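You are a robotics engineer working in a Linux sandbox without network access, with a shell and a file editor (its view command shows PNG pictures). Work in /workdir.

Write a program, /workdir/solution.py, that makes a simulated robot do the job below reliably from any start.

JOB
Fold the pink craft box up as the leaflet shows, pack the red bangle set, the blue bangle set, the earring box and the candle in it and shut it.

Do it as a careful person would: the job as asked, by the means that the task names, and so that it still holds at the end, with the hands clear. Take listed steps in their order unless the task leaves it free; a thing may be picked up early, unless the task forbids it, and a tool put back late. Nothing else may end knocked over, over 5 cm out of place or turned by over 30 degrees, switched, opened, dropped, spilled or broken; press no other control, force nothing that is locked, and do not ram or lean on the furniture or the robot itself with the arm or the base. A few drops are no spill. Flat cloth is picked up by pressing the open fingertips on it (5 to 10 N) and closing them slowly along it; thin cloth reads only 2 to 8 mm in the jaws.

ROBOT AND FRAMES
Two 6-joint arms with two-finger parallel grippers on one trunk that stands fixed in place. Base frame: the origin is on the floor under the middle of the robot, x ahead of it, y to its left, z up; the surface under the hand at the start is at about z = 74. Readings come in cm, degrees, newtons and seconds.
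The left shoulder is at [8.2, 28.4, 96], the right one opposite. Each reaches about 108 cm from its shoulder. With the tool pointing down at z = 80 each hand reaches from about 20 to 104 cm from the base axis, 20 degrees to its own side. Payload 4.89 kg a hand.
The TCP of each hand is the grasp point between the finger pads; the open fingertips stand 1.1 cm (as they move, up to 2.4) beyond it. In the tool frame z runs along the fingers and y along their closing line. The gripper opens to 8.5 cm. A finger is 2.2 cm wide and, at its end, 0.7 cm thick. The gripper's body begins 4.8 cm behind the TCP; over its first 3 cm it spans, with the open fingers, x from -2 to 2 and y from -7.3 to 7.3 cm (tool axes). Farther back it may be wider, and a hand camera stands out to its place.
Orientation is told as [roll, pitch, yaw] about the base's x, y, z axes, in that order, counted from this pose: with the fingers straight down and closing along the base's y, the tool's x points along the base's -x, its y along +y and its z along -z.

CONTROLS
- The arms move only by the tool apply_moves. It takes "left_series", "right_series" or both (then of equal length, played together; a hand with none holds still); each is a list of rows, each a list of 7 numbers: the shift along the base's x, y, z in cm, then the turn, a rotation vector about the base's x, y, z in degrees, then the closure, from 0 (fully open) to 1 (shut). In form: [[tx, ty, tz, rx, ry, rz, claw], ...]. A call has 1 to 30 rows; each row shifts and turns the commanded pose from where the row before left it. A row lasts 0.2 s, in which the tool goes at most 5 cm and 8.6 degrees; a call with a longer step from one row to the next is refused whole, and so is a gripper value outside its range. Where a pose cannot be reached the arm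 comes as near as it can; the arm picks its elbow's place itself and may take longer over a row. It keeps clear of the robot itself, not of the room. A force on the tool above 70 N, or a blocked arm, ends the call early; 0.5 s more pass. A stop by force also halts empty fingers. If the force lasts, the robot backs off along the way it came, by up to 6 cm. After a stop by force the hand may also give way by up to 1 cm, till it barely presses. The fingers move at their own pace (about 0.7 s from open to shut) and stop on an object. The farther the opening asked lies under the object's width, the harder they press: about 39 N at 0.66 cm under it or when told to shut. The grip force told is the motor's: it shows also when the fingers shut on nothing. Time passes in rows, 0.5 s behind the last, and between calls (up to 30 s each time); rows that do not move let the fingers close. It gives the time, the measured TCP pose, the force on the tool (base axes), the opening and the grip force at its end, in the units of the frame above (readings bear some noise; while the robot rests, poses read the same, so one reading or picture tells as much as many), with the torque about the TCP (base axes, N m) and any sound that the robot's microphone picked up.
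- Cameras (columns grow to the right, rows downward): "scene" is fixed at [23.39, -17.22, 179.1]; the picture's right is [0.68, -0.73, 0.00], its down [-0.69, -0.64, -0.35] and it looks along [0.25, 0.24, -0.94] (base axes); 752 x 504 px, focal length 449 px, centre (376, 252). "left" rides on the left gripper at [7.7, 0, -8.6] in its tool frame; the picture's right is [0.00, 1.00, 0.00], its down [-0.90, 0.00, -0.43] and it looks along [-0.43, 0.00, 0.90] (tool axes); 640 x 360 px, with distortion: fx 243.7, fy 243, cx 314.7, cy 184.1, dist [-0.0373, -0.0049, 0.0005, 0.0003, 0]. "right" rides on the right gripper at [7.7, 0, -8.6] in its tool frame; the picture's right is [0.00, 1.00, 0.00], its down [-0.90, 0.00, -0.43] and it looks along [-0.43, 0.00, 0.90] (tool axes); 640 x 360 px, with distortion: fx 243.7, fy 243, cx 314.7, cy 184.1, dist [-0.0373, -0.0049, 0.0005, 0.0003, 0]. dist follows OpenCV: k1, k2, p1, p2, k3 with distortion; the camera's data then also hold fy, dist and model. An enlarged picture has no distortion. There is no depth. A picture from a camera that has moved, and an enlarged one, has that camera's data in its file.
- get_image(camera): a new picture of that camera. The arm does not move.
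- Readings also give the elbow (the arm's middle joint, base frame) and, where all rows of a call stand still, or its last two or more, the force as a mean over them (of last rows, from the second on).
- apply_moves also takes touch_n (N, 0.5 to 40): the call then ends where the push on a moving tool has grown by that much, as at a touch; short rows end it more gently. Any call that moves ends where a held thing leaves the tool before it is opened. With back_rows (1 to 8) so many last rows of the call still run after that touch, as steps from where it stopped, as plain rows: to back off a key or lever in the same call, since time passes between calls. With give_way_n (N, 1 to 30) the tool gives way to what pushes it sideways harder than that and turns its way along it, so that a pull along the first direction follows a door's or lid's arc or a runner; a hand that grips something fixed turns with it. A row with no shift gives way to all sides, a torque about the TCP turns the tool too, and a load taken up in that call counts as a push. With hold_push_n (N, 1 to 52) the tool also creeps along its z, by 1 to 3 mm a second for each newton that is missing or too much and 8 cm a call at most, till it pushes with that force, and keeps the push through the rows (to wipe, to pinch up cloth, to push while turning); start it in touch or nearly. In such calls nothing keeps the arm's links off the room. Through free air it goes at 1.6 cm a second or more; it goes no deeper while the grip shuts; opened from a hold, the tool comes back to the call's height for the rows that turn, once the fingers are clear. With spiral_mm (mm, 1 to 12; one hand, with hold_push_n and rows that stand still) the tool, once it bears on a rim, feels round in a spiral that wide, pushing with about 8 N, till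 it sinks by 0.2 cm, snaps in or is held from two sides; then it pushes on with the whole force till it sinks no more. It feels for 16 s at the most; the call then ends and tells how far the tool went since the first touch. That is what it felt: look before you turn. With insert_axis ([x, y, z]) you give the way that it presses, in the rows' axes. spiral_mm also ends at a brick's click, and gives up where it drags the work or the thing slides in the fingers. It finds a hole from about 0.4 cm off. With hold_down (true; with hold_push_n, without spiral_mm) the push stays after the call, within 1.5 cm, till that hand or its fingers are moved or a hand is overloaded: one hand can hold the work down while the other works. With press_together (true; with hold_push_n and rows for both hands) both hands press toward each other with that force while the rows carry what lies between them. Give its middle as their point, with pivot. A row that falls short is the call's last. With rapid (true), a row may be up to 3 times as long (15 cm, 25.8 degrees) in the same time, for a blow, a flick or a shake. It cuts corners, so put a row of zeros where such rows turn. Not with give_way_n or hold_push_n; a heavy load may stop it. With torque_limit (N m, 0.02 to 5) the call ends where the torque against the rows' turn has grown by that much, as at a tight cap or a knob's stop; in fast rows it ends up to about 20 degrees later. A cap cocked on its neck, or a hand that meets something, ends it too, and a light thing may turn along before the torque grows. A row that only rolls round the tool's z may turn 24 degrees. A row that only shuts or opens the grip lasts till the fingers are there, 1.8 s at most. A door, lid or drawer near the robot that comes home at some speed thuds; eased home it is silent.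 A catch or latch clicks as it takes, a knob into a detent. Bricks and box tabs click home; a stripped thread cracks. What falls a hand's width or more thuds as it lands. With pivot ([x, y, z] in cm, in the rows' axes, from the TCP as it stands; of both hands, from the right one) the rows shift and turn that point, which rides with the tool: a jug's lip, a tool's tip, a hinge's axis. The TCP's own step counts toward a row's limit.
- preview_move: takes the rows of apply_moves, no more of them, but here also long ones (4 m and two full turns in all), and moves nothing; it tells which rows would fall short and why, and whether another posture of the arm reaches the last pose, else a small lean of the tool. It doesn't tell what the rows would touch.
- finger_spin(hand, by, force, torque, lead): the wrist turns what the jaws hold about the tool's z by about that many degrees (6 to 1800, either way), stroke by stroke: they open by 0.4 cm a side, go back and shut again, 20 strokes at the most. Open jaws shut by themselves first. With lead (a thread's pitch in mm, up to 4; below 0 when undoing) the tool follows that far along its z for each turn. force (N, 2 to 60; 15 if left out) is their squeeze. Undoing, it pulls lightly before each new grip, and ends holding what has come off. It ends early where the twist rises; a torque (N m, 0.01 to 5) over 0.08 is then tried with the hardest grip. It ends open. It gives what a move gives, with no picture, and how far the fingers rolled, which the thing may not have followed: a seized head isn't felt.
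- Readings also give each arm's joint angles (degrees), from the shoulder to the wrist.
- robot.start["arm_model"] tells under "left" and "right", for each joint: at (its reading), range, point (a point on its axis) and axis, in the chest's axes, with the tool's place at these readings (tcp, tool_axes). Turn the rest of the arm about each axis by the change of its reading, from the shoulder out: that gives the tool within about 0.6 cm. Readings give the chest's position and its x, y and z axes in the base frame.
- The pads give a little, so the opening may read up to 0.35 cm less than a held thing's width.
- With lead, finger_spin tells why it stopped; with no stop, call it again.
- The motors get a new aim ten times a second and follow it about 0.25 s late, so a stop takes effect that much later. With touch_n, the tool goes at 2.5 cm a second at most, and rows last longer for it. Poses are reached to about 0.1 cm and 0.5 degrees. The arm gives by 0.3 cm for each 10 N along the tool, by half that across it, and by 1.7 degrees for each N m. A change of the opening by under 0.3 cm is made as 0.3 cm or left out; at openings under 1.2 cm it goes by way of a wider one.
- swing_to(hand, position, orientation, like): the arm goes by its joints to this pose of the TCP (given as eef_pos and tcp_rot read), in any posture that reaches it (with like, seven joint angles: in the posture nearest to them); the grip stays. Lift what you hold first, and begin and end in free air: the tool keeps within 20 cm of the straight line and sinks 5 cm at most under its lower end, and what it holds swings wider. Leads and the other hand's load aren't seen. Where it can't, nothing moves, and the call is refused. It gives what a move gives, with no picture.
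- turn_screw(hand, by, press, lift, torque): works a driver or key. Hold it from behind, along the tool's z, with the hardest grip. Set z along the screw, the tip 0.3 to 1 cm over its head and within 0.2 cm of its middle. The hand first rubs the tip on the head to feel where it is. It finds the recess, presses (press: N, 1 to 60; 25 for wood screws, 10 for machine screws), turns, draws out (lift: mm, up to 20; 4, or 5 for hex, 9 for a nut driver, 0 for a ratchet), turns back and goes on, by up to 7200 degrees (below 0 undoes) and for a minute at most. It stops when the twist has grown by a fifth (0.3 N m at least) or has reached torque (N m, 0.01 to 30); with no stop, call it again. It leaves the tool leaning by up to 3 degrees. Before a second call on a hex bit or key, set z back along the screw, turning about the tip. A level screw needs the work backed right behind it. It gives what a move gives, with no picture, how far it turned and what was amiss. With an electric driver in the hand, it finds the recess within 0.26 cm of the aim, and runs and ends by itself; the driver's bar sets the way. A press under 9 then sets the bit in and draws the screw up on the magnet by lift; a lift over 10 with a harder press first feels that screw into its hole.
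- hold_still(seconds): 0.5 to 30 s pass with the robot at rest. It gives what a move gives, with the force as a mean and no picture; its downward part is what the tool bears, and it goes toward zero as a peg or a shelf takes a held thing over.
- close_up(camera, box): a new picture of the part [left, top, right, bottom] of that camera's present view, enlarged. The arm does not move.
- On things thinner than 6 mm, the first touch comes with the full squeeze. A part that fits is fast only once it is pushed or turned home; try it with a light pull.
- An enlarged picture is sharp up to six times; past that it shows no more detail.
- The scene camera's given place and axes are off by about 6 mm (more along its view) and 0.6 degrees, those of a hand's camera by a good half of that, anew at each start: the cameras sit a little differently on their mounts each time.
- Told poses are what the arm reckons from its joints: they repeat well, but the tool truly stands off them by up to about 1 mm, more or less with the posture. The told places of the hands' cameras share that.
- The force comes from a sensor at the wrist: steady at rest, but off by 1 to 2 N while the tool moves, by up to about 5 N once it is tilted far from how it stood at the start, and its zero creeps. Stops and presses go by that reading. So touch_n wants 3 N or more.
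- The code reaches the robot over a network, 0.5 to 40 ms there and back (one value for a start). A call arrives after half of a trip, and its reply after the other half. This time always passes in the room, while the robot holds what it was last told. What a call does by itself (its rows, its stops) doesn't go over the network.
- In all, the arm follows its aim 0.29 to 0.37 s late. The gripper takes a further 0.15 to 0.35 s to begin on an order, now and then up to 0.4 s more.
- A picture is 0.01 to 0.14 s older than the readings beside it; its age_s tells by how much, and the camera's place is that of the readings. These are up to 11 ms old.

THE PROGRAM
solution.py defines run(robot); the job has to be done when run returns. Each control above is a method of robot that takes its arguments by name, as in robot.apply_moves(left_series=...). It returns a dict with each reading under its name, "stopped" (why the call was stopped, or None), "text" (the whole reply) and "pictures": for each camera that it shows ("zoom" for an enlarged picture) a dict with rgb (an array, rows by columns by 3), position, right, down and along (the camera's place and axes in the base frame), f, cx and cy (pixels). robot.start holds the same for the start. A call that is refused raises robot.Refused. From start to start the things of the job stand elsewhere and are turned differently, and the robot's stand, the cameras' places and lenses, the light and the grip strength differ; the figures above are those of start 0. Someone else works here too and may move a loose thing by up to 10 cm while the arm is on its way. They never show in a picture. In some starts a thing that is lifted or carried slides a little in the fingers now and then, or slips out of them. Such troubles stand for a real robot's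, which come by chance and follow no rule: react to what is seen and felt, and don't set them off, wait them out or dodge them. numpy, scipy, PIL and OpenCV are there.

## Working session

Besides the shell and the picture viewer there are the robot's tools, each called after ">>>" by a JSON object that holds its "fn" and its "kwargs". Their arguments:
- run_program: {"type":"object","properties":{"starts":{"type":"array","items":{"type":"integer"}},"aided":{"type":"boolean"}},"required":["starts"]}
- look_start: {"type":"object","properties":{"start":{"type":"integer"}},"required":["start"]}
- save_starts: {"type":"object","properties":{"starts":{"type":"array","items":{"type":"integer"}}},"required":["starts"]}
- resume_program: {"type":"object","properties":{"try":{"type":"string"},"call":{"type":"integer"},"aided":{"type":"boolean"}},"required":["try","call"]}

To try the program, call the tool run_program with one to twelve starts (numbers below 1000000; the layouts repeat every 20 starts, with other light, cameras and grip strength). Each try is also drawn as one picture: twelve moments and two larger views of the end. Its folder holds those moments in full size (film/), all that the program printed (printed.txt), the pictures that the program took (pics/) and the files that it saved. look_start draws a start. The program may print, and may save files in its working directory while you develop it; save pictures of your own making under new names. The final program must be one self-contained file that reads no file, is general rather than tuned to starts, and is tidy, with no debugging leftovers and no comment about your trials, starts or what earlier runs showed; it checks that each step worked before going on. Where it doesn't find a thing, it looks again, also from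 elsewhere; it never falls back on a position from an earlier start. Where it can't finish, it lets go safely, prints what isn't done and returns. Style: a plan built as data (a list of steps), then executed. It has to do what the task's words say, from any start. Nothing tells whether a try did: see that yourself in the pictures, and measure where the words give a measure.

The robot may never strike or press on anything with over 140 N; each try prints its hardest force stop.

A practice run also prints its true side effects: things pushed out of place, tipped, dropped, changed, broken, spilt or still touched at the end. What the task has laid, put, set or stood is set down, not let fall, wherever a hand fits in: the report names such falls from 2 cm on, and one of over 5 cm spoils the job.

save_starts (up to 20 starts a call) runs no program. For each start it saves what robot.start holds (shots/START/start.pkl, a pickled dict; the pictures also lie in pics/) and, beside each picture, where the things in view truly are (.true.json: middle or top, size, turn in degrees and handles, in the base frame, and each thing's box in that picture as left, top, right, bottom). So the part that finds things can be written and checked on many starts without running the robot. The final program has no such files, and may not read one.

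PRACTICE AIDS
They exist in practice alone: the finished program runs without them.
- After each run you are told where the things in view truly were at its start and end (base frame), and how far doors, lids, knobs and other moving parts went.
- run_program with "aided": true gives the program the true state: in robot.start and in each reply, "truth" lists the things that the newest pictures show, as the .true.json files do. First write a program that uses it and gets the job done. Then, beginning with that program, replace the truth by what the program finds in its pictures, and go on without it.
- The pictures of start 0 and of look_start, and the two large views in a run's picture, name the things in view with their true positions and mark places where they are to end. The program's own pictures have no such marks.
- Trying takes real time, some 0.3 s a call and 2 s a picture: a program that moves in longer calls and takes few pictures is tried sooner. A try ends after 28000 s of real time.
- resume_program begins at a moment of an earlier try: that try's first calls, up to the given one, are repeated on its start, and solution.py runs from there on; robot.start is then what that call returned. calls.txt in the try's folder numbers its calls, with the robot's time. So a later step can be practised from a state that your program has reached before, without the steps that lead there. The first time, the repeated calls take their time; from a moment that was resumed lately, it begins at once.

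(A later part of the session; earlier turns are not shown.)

```bash
cd /workdir; cat src/c_arm.py src/d_see.py
```

```text
# ----------------------------------------------------------------------------- the arms
# A hand's pose is [x, y, z, lean x, lean y, yaw, gap]: the TCP, the way and amount that the
# gripper's body leans, its yaw (0: camera towards -x, closing along y) and its opening.

OPEN = 8.52
PAD, PAD_WIDTH = 0.7, 2.2
SHOULDER = vec(6, 42, 96)
UPPER_ARM, FOREARM, ARM_OFFSET, WRIST_LINK, WRIST_TO_TCP = 42.5, 39.2, 13.4, 10.0, 24.2
ROLL_LIMIT = 168


def tip_length(gap):
    """How far the fingertips stand beyond the TCP."""
    return np.sqrt(5.75 ** 2 - (gap / 2 - 0.57) ** 2) - 3.36


def tilt(lean):
    lean = np.asarray(lean, float)
    return turn(np.stack([-lean[..., 1], lean[..., 0], 0 * lean[..., 0]], -1))


def tool_axes(pose):
    return tilt(pose[..., 3:5]) @ turn(pose[..., 5:6] * Z) * vec(-1, 1, -1)


def way(at, lean=(0, 0), gap=0.0, off=(0, 0), yaw=0.0):
    """The pose that brings the point `off` from the middle of the fingertips to `at`."""
    tcp = np.asarray(at, float) + tilt(lean[:2]) @ vec(-off[0], -off[1], tip_length(gap))
    return vec(*tcp, lean[0], lean[1], yaw, gap)


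def posture(hand, poses):
    """Joint places of an arm for the poses, and by how much it is within its range."""
    side, axes = SIDE[hand], tool_axes(poses)
    down = axes[:, :, 2]
    shoulder = SHOULDER * vec(1, side, 1)
    wrist = poses[:, :3] - WRIST_TO_TCP * down
    rel = wrist - shoulder
    swing = np.degrees(np.arctan2(rel[:, 1], rel[:, 0])
                       + side * np.arcsin(np.clip(ARM_OFFSET / norm(rel[:, :2]), 0, 1)))
    ahead = np.stack([cos(swing), sin(swing), 0 * swing], 1)
    inward = side * np.cross(ahead, Z)
    link = side * unit(np.cross(inward, down))
    knee = wrist - WRIST_LINK * link
    end = knee - ARM_OFFSET * inward - shoulder
    span = norm(end)
    rise = np.arctan2(end[:, 2], (end * ahead).sum(1)) + np.arccos(np.clip(
        (UPPER_ARM ** 2 + span ** 2 - FOREARM ** 2) / (2 * UPPER_ARM * span), -1, 1))
    elbow = shoulder + UPPER_ARM * (np.cos(rise)[:, None] * ahead + np.sin(rise)[:, None] * Z)
    across = axes[:, :, 0]
    roll = np.degrees(np.arctan2((np.cross(link, across) * down).sum(1), -(link * across).sum(1)))
    roll = poses[:, 5] - swing + wrap(roll - poses[:, 5] + swing)
    spare = np.minimum(UPPER_ARM + FOREARM - 1 - span, (ROLL_LIMIT - abs(roll)) / 3)
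    return dict(shoulder=shoulder + 0 * wrist, elbow=elbow, end=end + shoulder, knee=knee, wrist=wrist,
                inward=inward, link=link, axes=axes, swing=swing, roll=roll, spare=spare)


def hand_balls(poses):
    """Balls (x, y, z, radius) that cover the gripper; the first four are the finger pads."""
    half, tip = poses[:, 6] / 2, tip_length(poses[:, 6])
    balls = [(0, s * (half + out), tip - back, r)
             for out, back, r in ((0.35, 0.8, 1.0), (0.5, 2.7, 1.2)) for s in (1, -1)]
    for s in (1, -1):
        balls += [(0, s * (half + 1.5), tip - 5.0, 1.7), (0, s * (0.6 * half + 3.0), tip - 7.2, 1.9),
                  (0, s * (0.25 * half + 4.4), tip - 9.3, 2.0), (0, s * (0.5 * half + 0.5), tip - 7.0, 2.0)]
    balls += [(0, 0, -7.5, 3.4), (0, 0, -10.5, 4.2), (0, 0, -14, 4.2), (0, 0, -17.5, 4.2),
              (8.2, 0, -9.6, 2.9), (5.5, 0, -12, 2.2), (-4.2, 0, -11.5, 2.7)]
    local = np.stack([np.stack(np.broadcast_arrays(*ball, half)[:4], 1) for ball in balls], 1)
    local[..., :3] = poses[:, None, :3] + local[..., :3] @ tool_axes(poses).transpose(0, 2, 1)
    return local


def arm_balls(hand, poses):
    """Balls that cover the gripper and the arm."""
    p = posture(hand, poses)
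    inward, down = p["inward"], p["axes"][:, :, 2]
    tubes = [(p["wrist"] + 3 * down, p["wrist"] - 3 * down, 4.4, 3),
             (p["knee"] + 5 * p["link"], p["knee"] - 3 * p["link"], 4.4, 3),
             (p["end"] + 8 * inward, p["end"] - 2 * inward, 4.4, 4),
             (p["end"], p["elbow"], 4.9, 10),
             (p["elbow"] + 16 * inward, p["elbow"] + 2 * inward, 6.5, 4),
             (p["elbow"] + 13.8 * inward, p["shoulder"] + 13.8 * inward, 6.3, 9)]
    balls = [np.c_[a + (b - a) * t, np.full(len(poses), r)] for a, b, r, n in tubes for t in np.linspace(0, 1, n)]
    return np.concatenate([hand_balls(poses), np.stack(balls, 1)], 1)


def room(balls, others):
    """The least distance between two sets of balls."""
    a, b = balls.reshape(-1, 4), others.reshape(-1, 4)
    if not len(a) or not len(b):
        return np.inf
    square = (a[:, :3] ** 2).sum(1)[:, None] + (b[:, :3] ** 2).sum(1) - 2 * a[:, :3] @ b[:, :3].T
    return (np.sqrt(np.maximum(square, 0)) - a[:, 3:] - b[:, 3]).min()


# ----------------------------------------------------------------------------- seeing

class View:
    """A picture with its camera, and the robot's parts that may hide things in it."""

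    def __init__(self, camera, picture, mount, balls):
        self.camera, self.balls = camera, balls
        self.rgb = np.asarray(picture["rgb"], np.float32)
        self.told_eye = vec(*picture["position"])
        self.told_axes = np.array([picture[k] for k in ("right", "down", "along")], float).T
        self.focal = vec(picture["f"], picture.get("fy", picture["f"]))
        self.centre = vec(picture["cx"], picture["cy"])
        self.dist = picture.get("dist", [0] * 5)
        self.size = vec(*self.rgb.shape[1::-1])
        self.set_mount(mount)
        self.set_grey(self.commonest_colour(cv2.resize(self.rgb, (96, 64), interpolation=cv2.INTER_AREA)))

    def set_mount(self, mount):
        """`mount`: the camera's true shift and turn from its told place, in its own axes."""
        self.eye = self.told_eye + self.told_axes @ mount[:3]
        self.axes = self.told_axes @ turn(mount[3:])

    @staticmethod
    def commonest_colour(colours):
        colours = colours.reshape(-1, 3) + 1
        lit = colours[(colours.max(1) < 250) & (colours[:, 1] > 70)]
        tints = np.log(lit[:, ::2] / lit[:, 1:2]) if len(lit) > 20 else np.zeros((1, 2))
        tint = tints[np.argsort(tints[:, 0])[len(tints) // 4]]
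        for width in (0.12, 0.08, 0.05, 0.04):
            tint = np.median(tints[norm(tints - tint) <= max(width, norm(tints - tint).min())], 0)
        return np.exp([tint[0], 0, tint[1]])

    def set_grey(self, grey):
        """Take out the colour cast and work out how pink each pixel is (table 0, card 1)."""
        self.colour = self.rgb / grey.astype(np.float32)
        red, green, blue = cv2.split(self.colour)
        self.tint = red - green + np.minimum(blue - green, 0)
        self.pink = np.clip(cv2.GaussianBlur(self.tint / (red + green + 30), (0, 0), 0.7) / 0.15, 0, 1)

    def balance_on_table(self, box):
        around = box.to_base(vec(*product(steps(-12, 26, 1), (-15, -14, 14, 15), [0])))
        pixels = self.project(around)
        good = self.shows(around, pixels) & np.isinf(box.cast(self.eye, around - self.eye)[0])
        if good.sum() > 30:
            self.set_grey(self.commonest_colour(self.sample(cv2.blur(self.rgb, (5, 5)), pixels[good])))

    def bend(self, flat):
        k1, k2, p1, p2, k3 = self.dist
        x, y = flat[..., 0], flat[..., 1]
        r2 = np.minimum(x * x + y * y, 3.0)
        gain = 1 + r2 * (k1 + r2 * (k2 + r2 * k3))
        return np.stack([x * gain + 2 * p1 * x * y + p2 * (r2 + 2 * x * x),
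                         y * gain + 2 * p2 * x * y + p1 * (r2 + 2 * y * y)], -1)

    def project(self, points):
        local = (points - self.eye) @ self.axes
        return self.centre + self.focal * self.bend(local[..., :2] / np.maximum(local[..., 2:], 1e-2))

    def rays(self, pixels):
        bent = flat = (pixels - self.centre) / self.focal
        for _ in range(6):
            flat = flat + bent - self.bend(flat)
        return unit(np.c_[flat, np.ones(len(flat))] @ self.axes.T)

    def within(self, pixels, border=3):
        return ((pixels > border) & (pixels < self.size - border - 1)).all(-1)

    def shows(self, points, pixels):
        """Which points are in the picture and not behind the robot."""
        rays, balls = points - self.eye, self.balls[:, :3] - self.eye
        along = unit(rays) @ balls.T
        hidden = ((balls ** 2).sum(1) - along ** 2 < self.balls[:, 3] ** 2) & (along > 0)
        hidden &= (along < norm(rays)[:, None] + 1) & (norm(balls) > self.balls[:, 3] + 2)
        return self.within(pixels) & ~hidden.any(1)

    @staticmethod
    def sample(image, pixels):
        flat = np.clip(pixels, -9, 9999).reshape(-1, 2).astype(np.float32)
        padded = np.resize(flat, (len(flat) // 1000 + 1, 1000, 2))
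        values = cv2.remap(image, padded, None, cv2.INTER_LINEAR, borderMode=cv2.BORDER_REPLICATE)
        return values.reshape(-1, *image.shape[2:])[:len(flat)].reshape(pixels.shape[:-1] + image.shape[2:])


def search(box, views, reach, swing):
    """The best place for the box within `reach` and `swing` of where it is thought to be."""
    faces = box.from_base(box.place(FACE_POINTS))
    rim = box.from_base(box.place({n: p[:, :3] + 1.6 * p[:, 3:] for n, p in EDGE_POINTS.items()}))
    probes = []
    for view in views:
        bare = rim[np.isinf(box.cast(view.eye, box.to_base(rim) - view.eye)[0])]
        inside, outside = faces[::len(faces) // 70], bare[::max(1, len(bare) // 70)]
        weights = np.r_[np.full(len(inside), 1 / len(inside)), np.full(len(outside), -1 / max(1, len(outside)))]
        probes.append((view, cv2.GaussianBlur(view.pink, (0, 0), 2), np.vstack([inside, outside]), weights))
    for step, turn_step in ((2.0, 6.0), (0.7, 2.0), (0.3, 0.8)):
        shifts = vec(*product(steps(-reach, reach, step), steps(-reach, reach, step), [0]))
        turns = steps(-swing, swing, turn_step)
        scores = np.zeros((len(turns), len(shifts)))
        for (view, pink, points, weights), (k, angle) in product(probes, enumerate(turns)):
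            pixels = view.project(box.but(shift=(0, 0, angle, 0)).to_base(points) + shifts[:, None])
            scores[k] += (view.sample(pink, pixels) * view.within(pixels)) @ weights
        k, j = np.unravel_index(scores.argmax(), scores.shape)
        box = box.but(shift=(*shifts[j, :2], turns[k], 0))
        reach, swing = 1.4 * step, 1.5 * turn_step
    return box


def match_edges(box, view, span):
    """Pair the box's pink outlines with those in the picture, within `span` pixels.

    Returns the points' numbers, the outlines' normals in the picture, the pixels found,
    and how many points should have been found.
    """
    points = box.place(EDGE_POINTS)
    pixels = view.project(points)
    index = np.flatnonzero(view.shows(points, pixels))
    pixels = pixels[index]
    ahead = view.project(box.place({n: p[:, :3] + 0.05 * np.cross(Z, p[:, 3:]) for n, p in EDGE_POINTS.items()})[index])
    normals = unit((ahead - pixels + 1e-9)[:, ::-1] * (1, -1))
    probes = pixels[:, None] + vec(-2.5, -0.4, 0.4, 2.5)[:, None] * normals[:, None]
    pink = box.cast(view.eye, view.rays(probes.reshape(-1, 2)))[1].reshape(-1, 4)
    keep = (pink[:, 0] == pink[:, 1]) & (pink[:, 1] != pink[:, 2]) & (pink[:, 2] == pink[:, 3])
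    index, pixels, normals = index[keep], pixels[keep], normals[keep] * np.where(pink[keep, :1], 1, -1)
    if not len(index):
        return index, normals, pixels, 0
    offsets = np.arange(-span, span + 0.1, 0.5)
    profile = view.sample(view.pink, pixels[:, None] + offsets[:, None] * normals[:, None])
    falls = (profile[:, :-1] >= 0.6) & (profile[:, 1:] < 0.6)
    shift = offsets[np.where(falls, abs(offsets[:-1]), 99).argmin(1)]
    window = np.arange(-2.5, 2.6, 0.5)
    for _ in range(2):
        tint = view.sample(view.tint, pixels[:, None] + (shift[:, None] + window)[..., None] * normals[:, None])
        high, low = tint[:, :2].mean(1), tint[:, -2:].mean(1)
        level = (tint - low[:, None]) / np.maximum(high - low, 1)[:, None]
        shift = shift + np.clip(0.5 * level.sum(1) - 2.75, -1.5, 1.5)
    found = falls.any(1) & (high - low > np.maximum(5, 0.35 * high))
    return index[found], normals[found], (pixels + shift[:, None] * normals)[found], len(index)


def fit_box(box, views, loose=(), mounts=None, spans=(12, 6, 3, 3)):
    """Fit the box's place and the creases `loose` to the outlines in the views.

    With `mounts`, the cameras' mounts and the table's height are fitted too. Returns the box
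    and, for each view, the share and number of its outline points that agree.
    """
    cameras = list(mounts or ())
    slack = np.r_[0.7, 0.7, 2.0, 0.3 if mounts else 1e-4, [8.0] * len(loose), [0.4] * 6 * len(cameras)]
    state = np.zeros(len(slack))

    def apply(values):
        for view in views if mounts else ():
            view.set_mount(values[4 + len(loose):].reshape(-1, 6)[cameras.index(view.camera)])
        return box.but({n: box.angles[n] + d for n, d in zip(loose, values[4:])}, values[:4])

    def errors(values):
        points = apply(values).place(EDGE_POINTS)
        return [((view.project(points[index]) - found) * normals).sum(1)
                for view, (index, normals, found, _) in zip(views, matches)]

    for span in spans:
        matches = [match_edges(apply(state), view, span) for view in views]
        start, error = state, np.concatenate(errors(state))
        slopes = np.stack([(np.concatenate(errors(state + 0.01 * e)) - error) / 0.01 for e in np.eye(len(state))], 1)
        for scale in np.geomspace(span, span / 5, 6):
            weights = 0.3 / (1 + ((error + slopes @ (state - start)) / scale) ** 2) ** 2
            system = slopes.T @ (weights[:, None] * slopes) + np.diag(slack ** -2.0)
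            state = start - np.linalg.solve(system, slopes.T @ (weights * error) + start / slack ** 2)
    agree = np.array([(abs(e) < 1.3).sum() for e in errors(state)])
    for camera, mount in zip(cameras, state[4 + len(loose):].reshape(-1, 6)):
        mounts[camera] = mount
    return apply(state), agree / np.maximum([m[3] for m in matches], 1), agree


def scan_crease(box, views, name, angles):
    """Of the given angles for a crease, the one that explains the pictures best."""
    moving = carried_by(name)
    trials = [box.but({name: angle}) for angle in angles]
    swept = np.vstack([t.place({n: p[:len(p) * (n in moving)] for n, p in EDGE_POINTS.items()}) for t in trials])
    scores = np.zeros(len(trials))
    for view in views:
        seen = view.project(swept)
        seen = seen[view.shows(swept, seen)]
        if len(seen) < 20:
            continue
        mask = np.zeros(view.pink.shape, np.uint8)
        cv2.fillConvexPoly(mask, cv2.convexHull(seen.astype(np.int32)), 1)
        pixels = np.argwhere(mask)[:, ::-1]
        pixels = pixels[np.random.default_rng(0).permutation(len(pixels))[:5000]].astype(float)
        rays = view.rays(pixels)
        clear = view.shows(view.eye + rays * norm(swept.mean(0) - view.eye), pixels)
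        rays, evidence = rays[clear], view.sample(view.pink, pixels[clear]) - 0.6
        depth, pink = box.cast(view.eye, rays, [n for n in PANELS if n not in moving])
        for k, trial in enumerate(trials):
            near, its_pink = trial.cast(view.eye, rays, moving)
            scores[k] += evidence @ np.where(near < depth, its_pink, pink)
    return angles[scores.argmax()]
```

```bash
cd /workdir; cat src/e_move.py src/f_job.py dev/x1.py dev/mk.sh
```

```text
# ----------------------------------------------------------------------------- moving

FAST = 4.5


class Rig:
    """The robot's two hands, moved by poses in the base frame."""

    def __init__(self, robot):
        self.robot, self.reading, self.heard = robot, dict(robot.start), ""
        self.pose = {hand: vec(0, 0, 0, 0, 0, 0, self.reading[hand + "_gripper_width"]) for hand in HANDS}
        self.mounts = {camera: np.zeros(6) for camera in (*HANDS, "scene")}
        for hand in HANDS:
            self.sync(hand)

    def note(self, reply):
        self.reading = {**{k: v for k, v in self.reading.items() if "mean force" not in k}, **reply}
        self.heard += "".join(line for line in reply["text"].splitlines() if "heard" in line)
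        return reply

    def measured(self, hand):
        axes = Rotation.from_euler("xyz", self.reading[hand + "_tcp_rot"], degrees=True).as_matrix()
        lean = np.degrees(axes[:2, 2] / np.sinc(np.arccos(min(axes[2, 2], 1)) / np.pi))
        spin = tilt(lean).T @ axes
        pose = vec(*self.reading[hand + "_eef_pos"], *lean, np.degrees(np.arctan2(spin[1, 0], spin[0, 0])),
                   self.reading[hand + "_gripper_width"])
        pose[5] = self.pose[hand][5] + wrap(pose[5] - self.pose[hand][5])
        return pose

    def sync(self, hand):
        """Go on from where the hand truly is."""
        self.pose[hand] = np.r_[self.measured(hand)[:6], self.pose[hand][6]]

    def force(self, hand):
        return vec(*self.reading.get(hand + "_mean force", self.reading[hand + "_force"]))

    def balls(self, hand):
        return arm_balls(hand, self.measured(hand)[None])[0]

    def view(self, camera):
        picture = self.robot.get_image(camera=camera)["pictures"][camera]
        return View(camera, picture, self.mounts[camera], np.vstack([self.balls(hand) for hand in HANDS]))

    def track(self, paths, speed, still=0):
        """The poses, row by row, that take the hands through their paths side by side."""
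        chains = {hand: np.vstack([self.pose[hand], path]) for hand, path in paths.items()}
        legs = np.array([np.diff(chain, axis=0) for chain in chains.values()])
        turning = np.hypot(1.05 * norm(legs[..., 3:5]), legs[..., 5])
        counts = np.ceil(np.maximum(norm(legs[..., :3]) / speed, turning / 7.5).max(0) + 1e-9).astype(int)
        times = np.concatenate([[0]] + [k + np.arange(1, n + 1) / n for k, n in enumerate(counts)]
                               + [[len(counts)] * still])
        return {hand: np.stack([np.interp(times, np.arange(len(chain)), c) for c in chain.T], 1)
                for hand, chain in chains.items()}

    @staticmethod
    def rows(track):
        axes = tool_axes(track)
        turns = Rotation.from_matrix(axes[1:] @ axes[:-1].transpose(0, 2, 1)).as_rotvec(degrees=True)
        return np.c_[np.diff(track[:, :3], axis=0), turns, np.clip(1 - track[1:, 6] / OPEN, 0, 1)].round(5).tolist()

    def play(self, paths, speed=FAST, still=0, **options):
        """Move the hands; returns why they were stopped, or None."""
        tracks = self.track(paths, speed, still)
        for first in range(0, len(next(iter(tracks.values()))) - 1, 30):
            part = {hand: track[first:first + 31] for hand, track in tracks.items()}
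            reply = self.note(self.robot.apply_moves(
                **{hand + "_series": self.rows(track) for hand, track in part.items()}, **options))
            for hand, track in part.items():
                self.pose[hand] = track[-1].copy()
                if reply["stopped"]:
                    self.sync(hand)
            if reply["stopped"]:
                return reply["stopped"]
        return None


# ----------------------------------------------------------------------------- planning

Choice = namedtuple("Choice", "hand yaw ways cost extra", defaults=(0.0, None))
LEAFLET_SLOPE, LEAFLET_HEIGHT = 0.72, 28.0
BEAM_FRONT, BEAM_TOP = 16.5, 80.0
BODY_BALLS = 12
PARK = {hand: vec(42, 33 * side, 96, 0, 0, 0, OPEN) for hand, side in SIDE.items()}


class Job:
    """What is known of the scene, and moves that keep clear of it."""

    def __init__(self, robot):
        self.rig = Rig(robot)
        self.box = Box(48, 0, 0, TABLE_GUESS)
        self.fence = np.zeros((0, 3))
        self.gifts = {}
        self.holding = None

    def set_fence(self):
        """The leaflet's stand leans back from somewhere behind the flat blank."""
        outline = self.box.place(EDGE_POINTS)[:, :2]
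        normals = vec(*[(cos(a), sin(a)) for a in self.box.heading + steps(-40, 40, 20)])
        self.fence = np.c_[normals, (outline @ normals.T).max(0) + 0.5]

    def gift_balls(self):
        rims = [np.c_[gift.rim(8, -1.0, 0.5), np.full(8, 1.0)] for gift in self.gifts.values()]
        return np.vstack(rims + [np.zeros((0, 4))])

    def clearances(self, hand, poses, first=0):
        """Room to the joint limits, the robot's beam, the leaflet, the gifts and the box."""
        balls = hand_balls(poses)
        x, z, radius = balls[..., 0], balls[..., 2], balls[..., 3]
        height = z - self.box.table
        beam = np.hypot(np.maximum(x - BEAM_FRONT, 0), np.maximum(z - BEAM_TOP, 0)) - radius
        slant = (self.fence[:, 2] - balls[..., :2] @ self.fence[:, :2].T).min(-1, initial=99) + LEAFLET_SLOPE * height
        leaflet = np.maximum(slant / np.hypot(1, LEAFLET_SLOPE), height - LEAFLET_HEIGHT) - radius
        return vec(posture(hand, poses)["spare"].min() + 2, beam.min(), leaflet.min() + 1,
                   room(balls, self.gift_balls()) + 0.5, room(balls[:, first:], self.box.balls()))

    def poses(self, hand, yaw, ways):
        """Box-frame ways as poses of this hand, its yaw on the turn that the wrist can reach."""
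        poses = self.box.poses(ways)
        swing = posture(hand, poses)["swing"].mean()
        poses[:, 5] += swing + wrap(self.box.heading + yaw - swing) - self.box.heading
        return poses

    def route(self, hand, goal):
        """A way through free air from where the hand is to the pose `goal`."""
        start, others = self.rig.pose[hand], self.rig.balls(OTHER[hand])

        def measure(poses):
            return np.r_[self.clearances(hand, poses), room(arm_balls(hand, poses), others)]

        def raised(pose, height, aside):
            lifted = pose + vec(0, aside * SIDE[hand], 0, 0, 0, 0, 0)
            lifted[2] = max(pose[2], self.box.table + height)
            return lifted

        wanted = np.minimum(np.minimum(measure(start[None]), measure(goal[None])) - 0.4, (2, 1, 2, 1.5, 1.5, 2))
        best = -np.inf, None
        for aside, height in product((0, 8, 18, 30), (0, 10, 15, 24, 33)):
            path = [raised(start, height, 0), raised(start, height, aside),
                    raised(goal, height, aside), raised(goal, height, 0), goal]
            path = [p for p, before in zip(path, [start] + path) if p is goal or abs(p - before).max() > 1e-6]
            margin = (measure(self.rig.track({hand: path}, 2.5)[hand]) - wanted).min()
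            if margin >= 0:
                return path
            best = max(best, (margin, path), key=lambda b: b[0])
        return best[1] if best[0] > -1 else None

    def fly(self, hand, goal):
        """Bring a hand to a pose in free air and let it come to rest."""
        for _ in range(3):
            path = self.route(hand, goal)
            if path is None and self.holding != OTHER[hand] and (self.rig.pose[OTHER[hand]] != PARK[OTHER[hand]]).any():
                self.park(OTHER[hand])
                path = self.route(hand, goal)
            if path is None:
                raise Trouble(f"no free way for the {hand} hand")
            self.rig.play({hand: path}, still=1)
            self.rig.sync(hand)
            if norm(self.rig.pose[hand][:3] - goal[:3]) < 0.6 and abs(self.rig.pose[hand] - goal)[3:6].max() < 3:
                return
        raise Trouble(f"the {hand} hand does not get to its place")

    def park(self, hand):
        self.fly(hand, np.r_[PARK[hand][:5], np.clip(self.rig.pose[hand][5], -110, 110), self.rig.pose[hand][6]])


import pickle,time
np.set_printoptions(precision=2,suppress=True,linewidth=200)
def run(robot):
    J=Job(robot); rig=J.rig; t=time.time()
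    balls=np.vstack([rig.balls(h) for h in HANDS])
    vs=[View(c,robot.start['pictures'][c],np.zeros(6),balls) for c in('left','right','scene')]
    J.box=search(J.box,vs,24,60); J.box=fit_box(J.box,vs,mounts=dict(rig.mounts))[0]; J.box.table=74.; J.set_fence()
    print('box',J.box.x,J.box.y,J.box.heading)
    data=[]
    def snap(c,box=None):
        r=robot.get_image(camera=c) if box is None else robot.close_up(camera=c,box=box)
        data.append((c,r['pictures'][c if box is None else 'zoom'],np.vstack([rig.balls(h) for h in HANDS]),r.get('truth')))
    def preview(h,name,yaw,ways):
        P=J.poses(h,yaw,ways); up=P[0].copy(); up[2]=95
        rows=rig.rows(np.vstack([rig.pose[h],up,P]))
        try: tx=robot.preview_move(**{h+'_series':rows})['text']
        except Exception as e: tx='EXC '+str(e)
        print('PREVIEW',h,name,yaw,P[-1],J.clearances(h,P)[:2],tx[:600].replace('\n',' | '))
    J.park('left'); J.park('right'); snap('scene')
    for h in HANDS:
        for yaw in(90,-90):
            preview(h,'pry',yaw,[way((-17.2,0,0),(-4.5,0),6,(-3,0))])
            preview(h,'roll',yaw,[way((-4,0,6),(-25,0),3.8,(2.2,0))])
        preview(h,'stop',0,[way((-7.4,0,2),(-20,0),OPEN,(1.1,0))])
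        preview(h,'stop',180,[way((-7.4,0,2),(-20,0),OPEN,(1.1,0))])
    for h in HANDS:
        s=SIDE[h]
        for yaw,at,lean in ((90*s,(5,8*s,20),(0,25*s)),(0,(-1,0,10),(0,0)),(-90*s,(5,-2*s,12),(0,0))):
            J.fly(h,J.poses(h,yaw,[way(at,lean,OPEN)])[0]); snap(h); print(h,rig.reading['clock'],rig.pose[h])
            if yaw==90*s: snap(h,[120,70,520,295])
        J.park(h)
    pickle.dump(data,open('survey.pkl','wb')); print('real',time.time()-t)
#!/bin/bash
cd /workdir; cat src/*.py "$@" > solution.py
```

```bash
cd /workdir; cat dev/lib.py
```

```text
import numpy as np, cv2, pickle
from scipy.spatial.transform import Rotation as Rot
np.set_printoptions(precision=2, suppress=True, linewidth=200)
R0=np.diag([-1.,1.,-1.])
def V(*a): return np.array(a,float)
def unit(v): v=np.asarray(v,float); return v/np.linalg.norm(v)
def rot(ax,deg): return Rot.from_rotvec(unit(ax)*np.radians(deg)).as_matrix()
X,Y,Z=np.eye(3)
class Bot:
    def __init__(s,robot):
        s.r=robot; s.last=robot.start; s.cmd={}; s.claw={}; s.n=0
        s.read={}
        s.take(robot.start)
        for h in('left','right'):
            s.sync(h); s.claw[h]=float(np.clip(1-s.read[h+'_gripper_width']/8.5,0,1))
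            if s.claw[h]>.95: s.claw[h]=1.
    def take(s,r):
        s.read.update(r); s.last=r
        for l in r.get('text','').split('\n'):
            if 'sound' in l or 'click' in l or 'hear' in l: print('SOUND',l)
    def pose(s,h):
        return np.array(s.read[h+'_eef_pos'],float), Rot.from_euler('xyz',s.read[h+'_tcp_rot'],degrees=True).as_matrix()@R0
    def sync(s,h): s.cmd[h]=s.pose(h)
    def path(s,paths,speed=4.,turn=8.,**kw):
        """paths: {hand:[(p,R,claw),...]} equal length; each leg is cut in rows"""
        hs=list(paths); rows={h:[] for h in hs}
        cur={h:(*s.cmd[h],s.claw[h]) for h in hs}
        for i in range(len(paths[hs[0]])):
            tg={}
            n=1
            for h in hs:
                p,R,c=paths[h][i]; p0,Ra,c0=cur[h]
                p=p0 if p is None else np.asarray(p,float); R=Ra if R is None else R; c=c0 if c is None else c
                rv=Rot.from_matrix(R@Ra.T).as_rotvec(degrees=True)
                tg[h]=(p-p0,rv,c); cur[h]=(p,R,c)
                n=max(n,int(np.ceil(np.linalg.norm(p-p0)/speed-1e-6)),int(np.ceil(np.linalg.norm(rv)/turn-1e-6)))
            for h in hs:
                d,rv,c=tg[h]; rows[h]+= [[*map(float,d/n),*map(float,rv/n),float(c)]]*n
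        N=len(rows[hs[0]])
        for a in range(0,N,30):
            r=s.r.apply_moves(**{h+'_series':rows[h][a:a+30] for h in hs},**kw); s.take(r)
            if r['stopped']:
                print('STOP',r['stopped'][:70] if 'changed by as' in r['stopped'] else r['stopped'])
                for h in hs: s.sync(h); s.claw[h]=cur[h][2]
                return r
        for h in hs: s.cmd[h]=cur[h][:2]; s.claw[h]=cur[h][2]
        return r
    def go(s,h,p=None,R=None,c=None,**kw): return s.path({h:[(p,R,c)]},**kw)
    def pic(s,cam,box=None,name=None):
        r=s.r.get_image(camera=cam) if box is None else s.r.close_up(camera=cam,box=[int(round(b)) for b in box])
        p=r['pictures'][cam if box is None else 'zoom']; s.truth=r.get('truth')
        if name: cv2.imwrite(name+'.png',p['rgb'][...,::-1]); pickle.dump(p,open(name+'.pkl','wb'))
        return p
def project(c,P):
    P=np.asarray(P,float)-c['position']; z=P@c['along']; x=P@c['right']/z; y=P@c['down']/z
    if 'dist' in c:
        k1,k2,p1,p2,k3=c['dist']; r2=x*x+y*y; g=1+k1*r2+k2*r2*r2+k3*r2**3
        x,y=x*g+2*p1*x*y+p2*(r2+2*x*x), y*g+p1*(r2+2*y*y)+2*p2*x*y
    return np.stack([c['cx']+c['f']*x,c['cy']+c.get('fy',c['f'])*y],-1)
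class Frame:
    def __init__(s,o,yaw): s.o=V(o[0],o[1],74.); s.yaw=yaw; s.R=rot(Z,yaw)
    def p(s,*a): return s.o+(np.asarray(a[0],float) if len(a)==1 else V(*a))@s.R.T
    def inv(s,p): return (np.asarray(p)-s.o)@s.R
def truth_frame(truth):
    b=[t for t in truth if t['name']=='pink craft box'][0]
    return Frame(b['centre'],b['yaw']+90)
def angles(truth):
    return {t['name'][15:]:t['now'] for t in truth if 'now' in t and t['name'].startswith('pink craft')}
def zoom_on(B,cam0,P,rad,name=None,cam='scene'):
    uv=project(cam0,P); d=np.linalg.norm(np.asarray(P)-cam0['position']); r=rad*cam0['f']/d
    H,W=cam0['rgb'].shape[:2]
    return B.pic(cam,[max(0,uv[0]-r*W/H),max(0,uv[1]-r),min(W,uv[0]+r*W/H),min(H,uv[1]+r)],name)
PIV={'right side':(0,-8.15),'left side':(0,8.15),'front wall':(-7.17,0),'back wall':(7.17,0),'lid':(11.66,0),'lid flap':(24.95,0),'left lid wing':(18.3,7.7),'right lid wing':(18.3,-7.7)}
def tiplen(c):
    w=8.5*(1-c); dy=w/2-.57
    return np.sqrt(5.75**2-dy*dy)-4.4+1.04
def show(B,*hs):
    for h in hs:
        print('   ',h,'t',B.read['clock'],'pos',np.array(B.read[h+'_eef_pos']),'cmd',B.cmd[h][0],'F',B.read[h+'_force'],B.last.get(h+'_mean force',''),'w',B.read[h+'_gripper_width'])
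    t=[l for l in B.last['text'].split('\n') if not l.startswith(('left','right','chest','clock','stopped'))]
    if t: print('   >>',t)
def state(B,F,name=None,at=(0,0,2),rad=14):
    zoom_on(B,B.sc,F.p(*at),rad,name)
    b=[t for t in B.truth if t['name']=='pink craft box']
    print(name,{k:v for k,v in angles(B.truth).items() if abs(v)>0},[(F.inv(t['centre']),t['yaw']+90,t['tilt']) for t in b])
def pad(c,side,x=0,back=0):
    """tool-frame point at the inner end edge of the finger on the tool's +y (side=1) or -y side"""
    return V(x,side*4.26*(1-c),tiplen(c)-back)
def hold(B,F,h,u,v,R,n=15):
    tl=tiplen(1)
    p=F.p(u,v,.3+.35)-R[:,2]*tl
    B.go(h,p+V(0,0,1.2),R,1)
    B.go(h,p+V(0,0,-1),speed=.3,touch_n=4)
    B.path({h:[(None,None,None)]*5},hold_push_n=n,hold_down=True,insert_axis=[0,0,-1]); show(B,h)
def fitF(B,F):
    """box frame from the truth"""
    A=[];P=[]
    for t in B.truth:
        n=t['name'][15:]
        if n in PIV and t['pivot'][2]<74.4: A.append(PIV[n]);P.append(t['pivot'][:2])
        if t['name']=='pink craft box': A.append((0,0));P.append(t['centre'][:2])
    if len(A)<3: print('no fit');return F
    A=np.array(A);P=np.array(P);a=A-A.mean(0);p=P-P.mean(0)
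    y=np.arctan2((a[:,0]*p[:,1]-a[:,1]*p[:,0]).sum(),(a*p).sum());R=rot(Z,np.degrees(y))[:2,:2]
    return Frame(P.mean(0)-R@A.mean(0),np.degrees(y))
def look(B,name=None,at=(0,0,2),rad=14):
    zoom_on(B,B.sc,B.F.p(*at),rad,name); B.F=fitF(B,B.F)
    b=[t for t in B.truth if t['name']=='pink craft box']
    print(name,{k.replace('right ','R').replace('left ','L'):v for k,v in angles(B.truth).items() if abs(v)>.5},B.F.o[:2],round(B.F.yaw,1),[t['tilt'] for t in b])
def ori(B,yaw=0,lean=(0,0,0),deg=0):
    """tool turned by yaw in the box frame, its body leaning towards lean"""
    R=rot(Z,yaw)@R0
    if deg: R=rot(np.cross(Z,unit(lean)),deg)@R
    return B.F.R@R
def at(B,p,R,off): return B.F.p(V(*p))-R@off
TIP=V(0,0,tiplen(1))
def tip(B,h,off=TIP):
    p,R=B.pose(h); return B.F.inv(p+R@off)
def rest(B,h,n=3): return B.path({h:[(None,None,None)]*n})
def press(B,h,u,v,R,n=30,z=.3):
    B.go(h,at(B,(u,v,7),R,TIP),R,1)
    B.go(h,at(B,(u,v,z+1.2),R,TIP),speed=2.5)
    B.go(h,at(B,(u,v,z-1),R,TIP),speed=.3,touch_n=4)
    B.path({h:[(None,None,None)]*6},hold_push_n=n,hold_down=True,insert_axis=[0,0,-1]); show(B,h)
def up(B,h,dz=8):
    B.sync(h); B.go(h,B.cmd[h][0]+V(0,0,dz),speed=2); B.sync(h)
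def arc(H,e,r,th,n=0):
    t=np.radians(th); e=V(*e)
    return V(*H)+r*(np.cos(t)*e+np.sin(t)*Z)+n*(np.sin(t)*e-np.cos(t)*Z)
def pry(B,h,H,e,L,yaw,top=50,pre=.55):
    c=.3; R=ori(B,yaw,e,4.5); side=np.sign((B.F.R@V(*e))@R[:,1]); off=pad(c,side)
    out=arc(H,e,L+.8,0); out[2]=0
    B.go(h,at(B,out+7*Z,R,off),R,c)
    B.go(h,at(B,out+.7*Z,R,off),speed=2.5)
    B.go(h,at(B,out-.5*Z,R,off),speed=.15,touch_n=3)
    z=tip(B,h,off)[2]-.03; H=V(H[0],H[1],z); print('table',z)
    B.go(h,at(B,out+z*Z,R,off))
    B.go(h,at(B,arc(H,e,L-pre+.1,0),R,off),speed=.3); show(B,h)
    B.path({h:[(at(B,arc(H,e,L-pre+.1,t),R,off),None,None) for t in np.arange(3,top+1,3)]}); show(B,h)
    B.go(h,at(B,arc(H,e,L+1.2,top-10),R,off),speed=.6)
def push(B,h,H,e,L,yaw,top,start=20,lean=15,wait=0):
    R=ori(B,yaw,e,lean); side=-np.sign((B.F.R@V(*e))@R[:,1]); off=V(0,side*.7,tiplen(1))
    r=L-1.1
    B.go(h,at(B,arc(H,e,L+1.5,0)+3.5*Z,R,off),R,1); rest(B,h)
    B.go(h,at(B,arc(H,e,L+1.,0)+.4*Z,R,off),speed=1)
    P=[]
    for t in np.arange(start,top+.1,5):
        if t<90: p=arc(H,e,L,t,.15)-1.1*Z*min(1,t/30)
        else: p=arc(H,e,r,t,.15)
        P.append((at(B,p,R,off),None,None))
    B.path({h:P},speed=.6); rest(B,h,3+int(wait*5)); show(B,h)
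    return R,off,r
def unpush(B,h,H,e,R,off,r,top):
    P=[(at(B,arc(H,e,r,t,.15),R,off),None,None) for t in np.arange(top,top*.5,-10)]
    B.path({h:P}); B.go(h,at(B,arc(H,e,r,top*.5,1.5),R,off),speed=1)
    B.go(h,B.cmd[h][0]+5*Z,speed=2)
def ear(B,h,su,sv,wall,top=150,r=4.):
    """fold the ear at the corner su,sv inwards"""
    w=np.radians(wall); upv=V(0,sv*np.cos(w),np.sin(w)); inn=V(0,-sv*np.sin(w),np.cos(w)); d0=V(su,0,0)
    H=V(su*6.85,sv*8.15,.15)+2.2*upv
    R=ori(B,0,(0,sv,0),90-wall)
    def P(t,gap=0):
        t=np.radians(t); d=np.cos(t)*d0+np.sin(t)*inn; n=np.sin(t)*d0-np.cos(t)*inn
        return H+r*d+n*(.15+gap+1.1*abs(np.sin(t))+.75*abs(np.cos(t)))
    B.go(h,at(B,P(0,1)+5*Z,R,TIP),R,1); B.go(h,at(B,P(0,1),R,TIP),speed=2)
    B.path({h:[(at(B,P(t),R,TIP),None,None) for t in np.arange(0,top+1,7.5)]}); rest(B,h,5); show(B,h)
    look(B,f'ear{su}{sv}')
    B.path({h:[(at(B,P(t),R,TIP),None,None) for t in np.arange(top,60,-15)]})
    B.go(h,B.cmd[h][0]+6*Z,speed=2)
def begin(robot):
    B=Bot(robot); B.sc=B.pic('scene'); B.F=truth_frame(B.truth); return B
def cw(w): return float(np.clip(1-w/8.52,0,1))
def roll_pt(Fa,ph,r,n):
    """point on the inner wall; Fa front angle, ph roll angle"""
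    e=V(-1,0,0); H=V(-7.17,0,.15)
    T=arc(H,e,4.55,Fa); I=arc(T,e,.63,Fa+ph/2)
    return arc(I,e,r,Fa+ph,n)
def pry2(B,h,H,e,L,yaw,top=50,n=11):
    """pry with the preload found by touch; returns with the finger still on the edge"""
    c=.3; R=ori(B,yaw,e,4.5); side=np.sign((B.F.R@V(*e))@R[:,1]); off=pad(c,side)
    out=arc(H,e,L+.8,0); out[2]=0
    B.go(h,at(B,out+7*Z,R,off),R,c)
    B.go(h,at(B,out+.7*Z,R,off),speed=2.5)
    B.go(h,at(B,out-.5*Z,R,off),speed=.15,touch_n=3)
    z=tip(B,h,off)[2]-.03; H=V(H[0],H[1],z)
    B.go(h,at(B,out+z*Z,R,off))
    B.go(h,at(B,arc(H,e,L-.9,0),R,off),speed=.2,touch_n=n); show(B,h)
    Lm=(tip(B,h,off)-H)@V(*e); f=(B.F.R.T@V(*B.read[h+'_force']))@V(*e); print('table',z,'edge',Lm,L,'f',f)
    r=Lm-.3
    B.path({h:[(at(B,arc(H,e,r,t),R,off),None,None) for t in np.arange(0,top+1,3)]}); show(B,h)
    return Lm
def ang(B): print('     ',{k:v for k,v in angles(B.truth).items() if abs(v)>.5})
def lookat(B,name,at=(0,0,2),rad=14):
    look(B,name,at,rad)
def fold(B,h,H,e,L,yaw,top,lean=15,wait=0,r=None,start=15):
    """push a pried panel over with the shut fingers"""
    R=ori(B,yaw,e,lean); side=-np.sign((B.F.R@V(*e))@R[:,1]); off=V(0,side*.7,tiplen(1))
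    r=r or L-1.1
    B.go(h,at(B,arc(H,e,L+1.5,0)+3.5*Z,R,off),R,1); rest(B,h)
    B.go(h,at(B,arc(H,e,L+.8,0)+.25*Z,R,off),speed=1)
    P=[]
    for t in np.arange(start,top+.1,5):
        p=arc(H,e,L,t,.15)-(L-r)*Z*min(1,t/30) if t<90 else arc(H,e,r,t,.15)
        p[2]=max(p[2],.35)
        P.append((at(B,p,R,off),None,None))
    B.path({h:P},speed=.6); rest(B,h,3+int(wait*5)); show(B,h)
    return R,off,r
def force(B,h):
    return B.F.R.T@V(*B.last.get(h+'_mean force',B.read[h+'_force']))
def pry3(B,h,H,e,L,yaw,top=60,n=13):
    c=.3; R=ori(B,yaw,e,4.5); side=np.sign((B.F.R@V(*e))@R[:,1]); off=pad(c,side); e=V(*e)
    out=arc(H,e,L+.8,0); out[2]=0
    B.go(h,at(B,out+7*Z,R,off),R,c)
    B.go(h,at(B,out+.7*Z,R,off),speed=2.5); f0=force(B,h)
    B.go(h,at(B,out-.5*Z,R,off),speed=.15,touch_n=3)
    z=tip(B,h,off)[2]-.03; H=V(H[0],H[1],z)
    r=L-.5
    for i in range(4):
        B.path({h:[(at(B,arc(H,e,r,0),R,off),None,None)]*2},speed=.4); f=(force(B,h)-f0)@e
        print('pre',r,f,(tip(B,h,off)-H)@e)
        if f>n-2: break
        r-=(n-f)/20
    Lm=(tip(B,h,off)-H)@e; H=H+(Lm-L)*e; r-=Lm-L
    P=[(at(B,arc(H,e,r,t),R,off),None,None) for t in np.arange(5,top+1,5)]
    B.path({h:P}); print('end',force(B,h)-f0)
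    B.go(h,at(B,arc(H,e,L+1.2,top-10),R,off),speed=.6)
def chain(b,t,ph=0):
    """lid hinge, flap hinge, lid direction and outer normal, flap direction and outer normal"""
    D=lambda a:V(np.cos(np.radians(a)),0,np.sin(np.radians(a)))
    Hl=V(7.17,0,.15)+4.49*D(b); return Hl,Hl+13.29*D(b+t),D(b+t),D(b+t-90),D(b+t+ph),D(b+t+ph-90)
```

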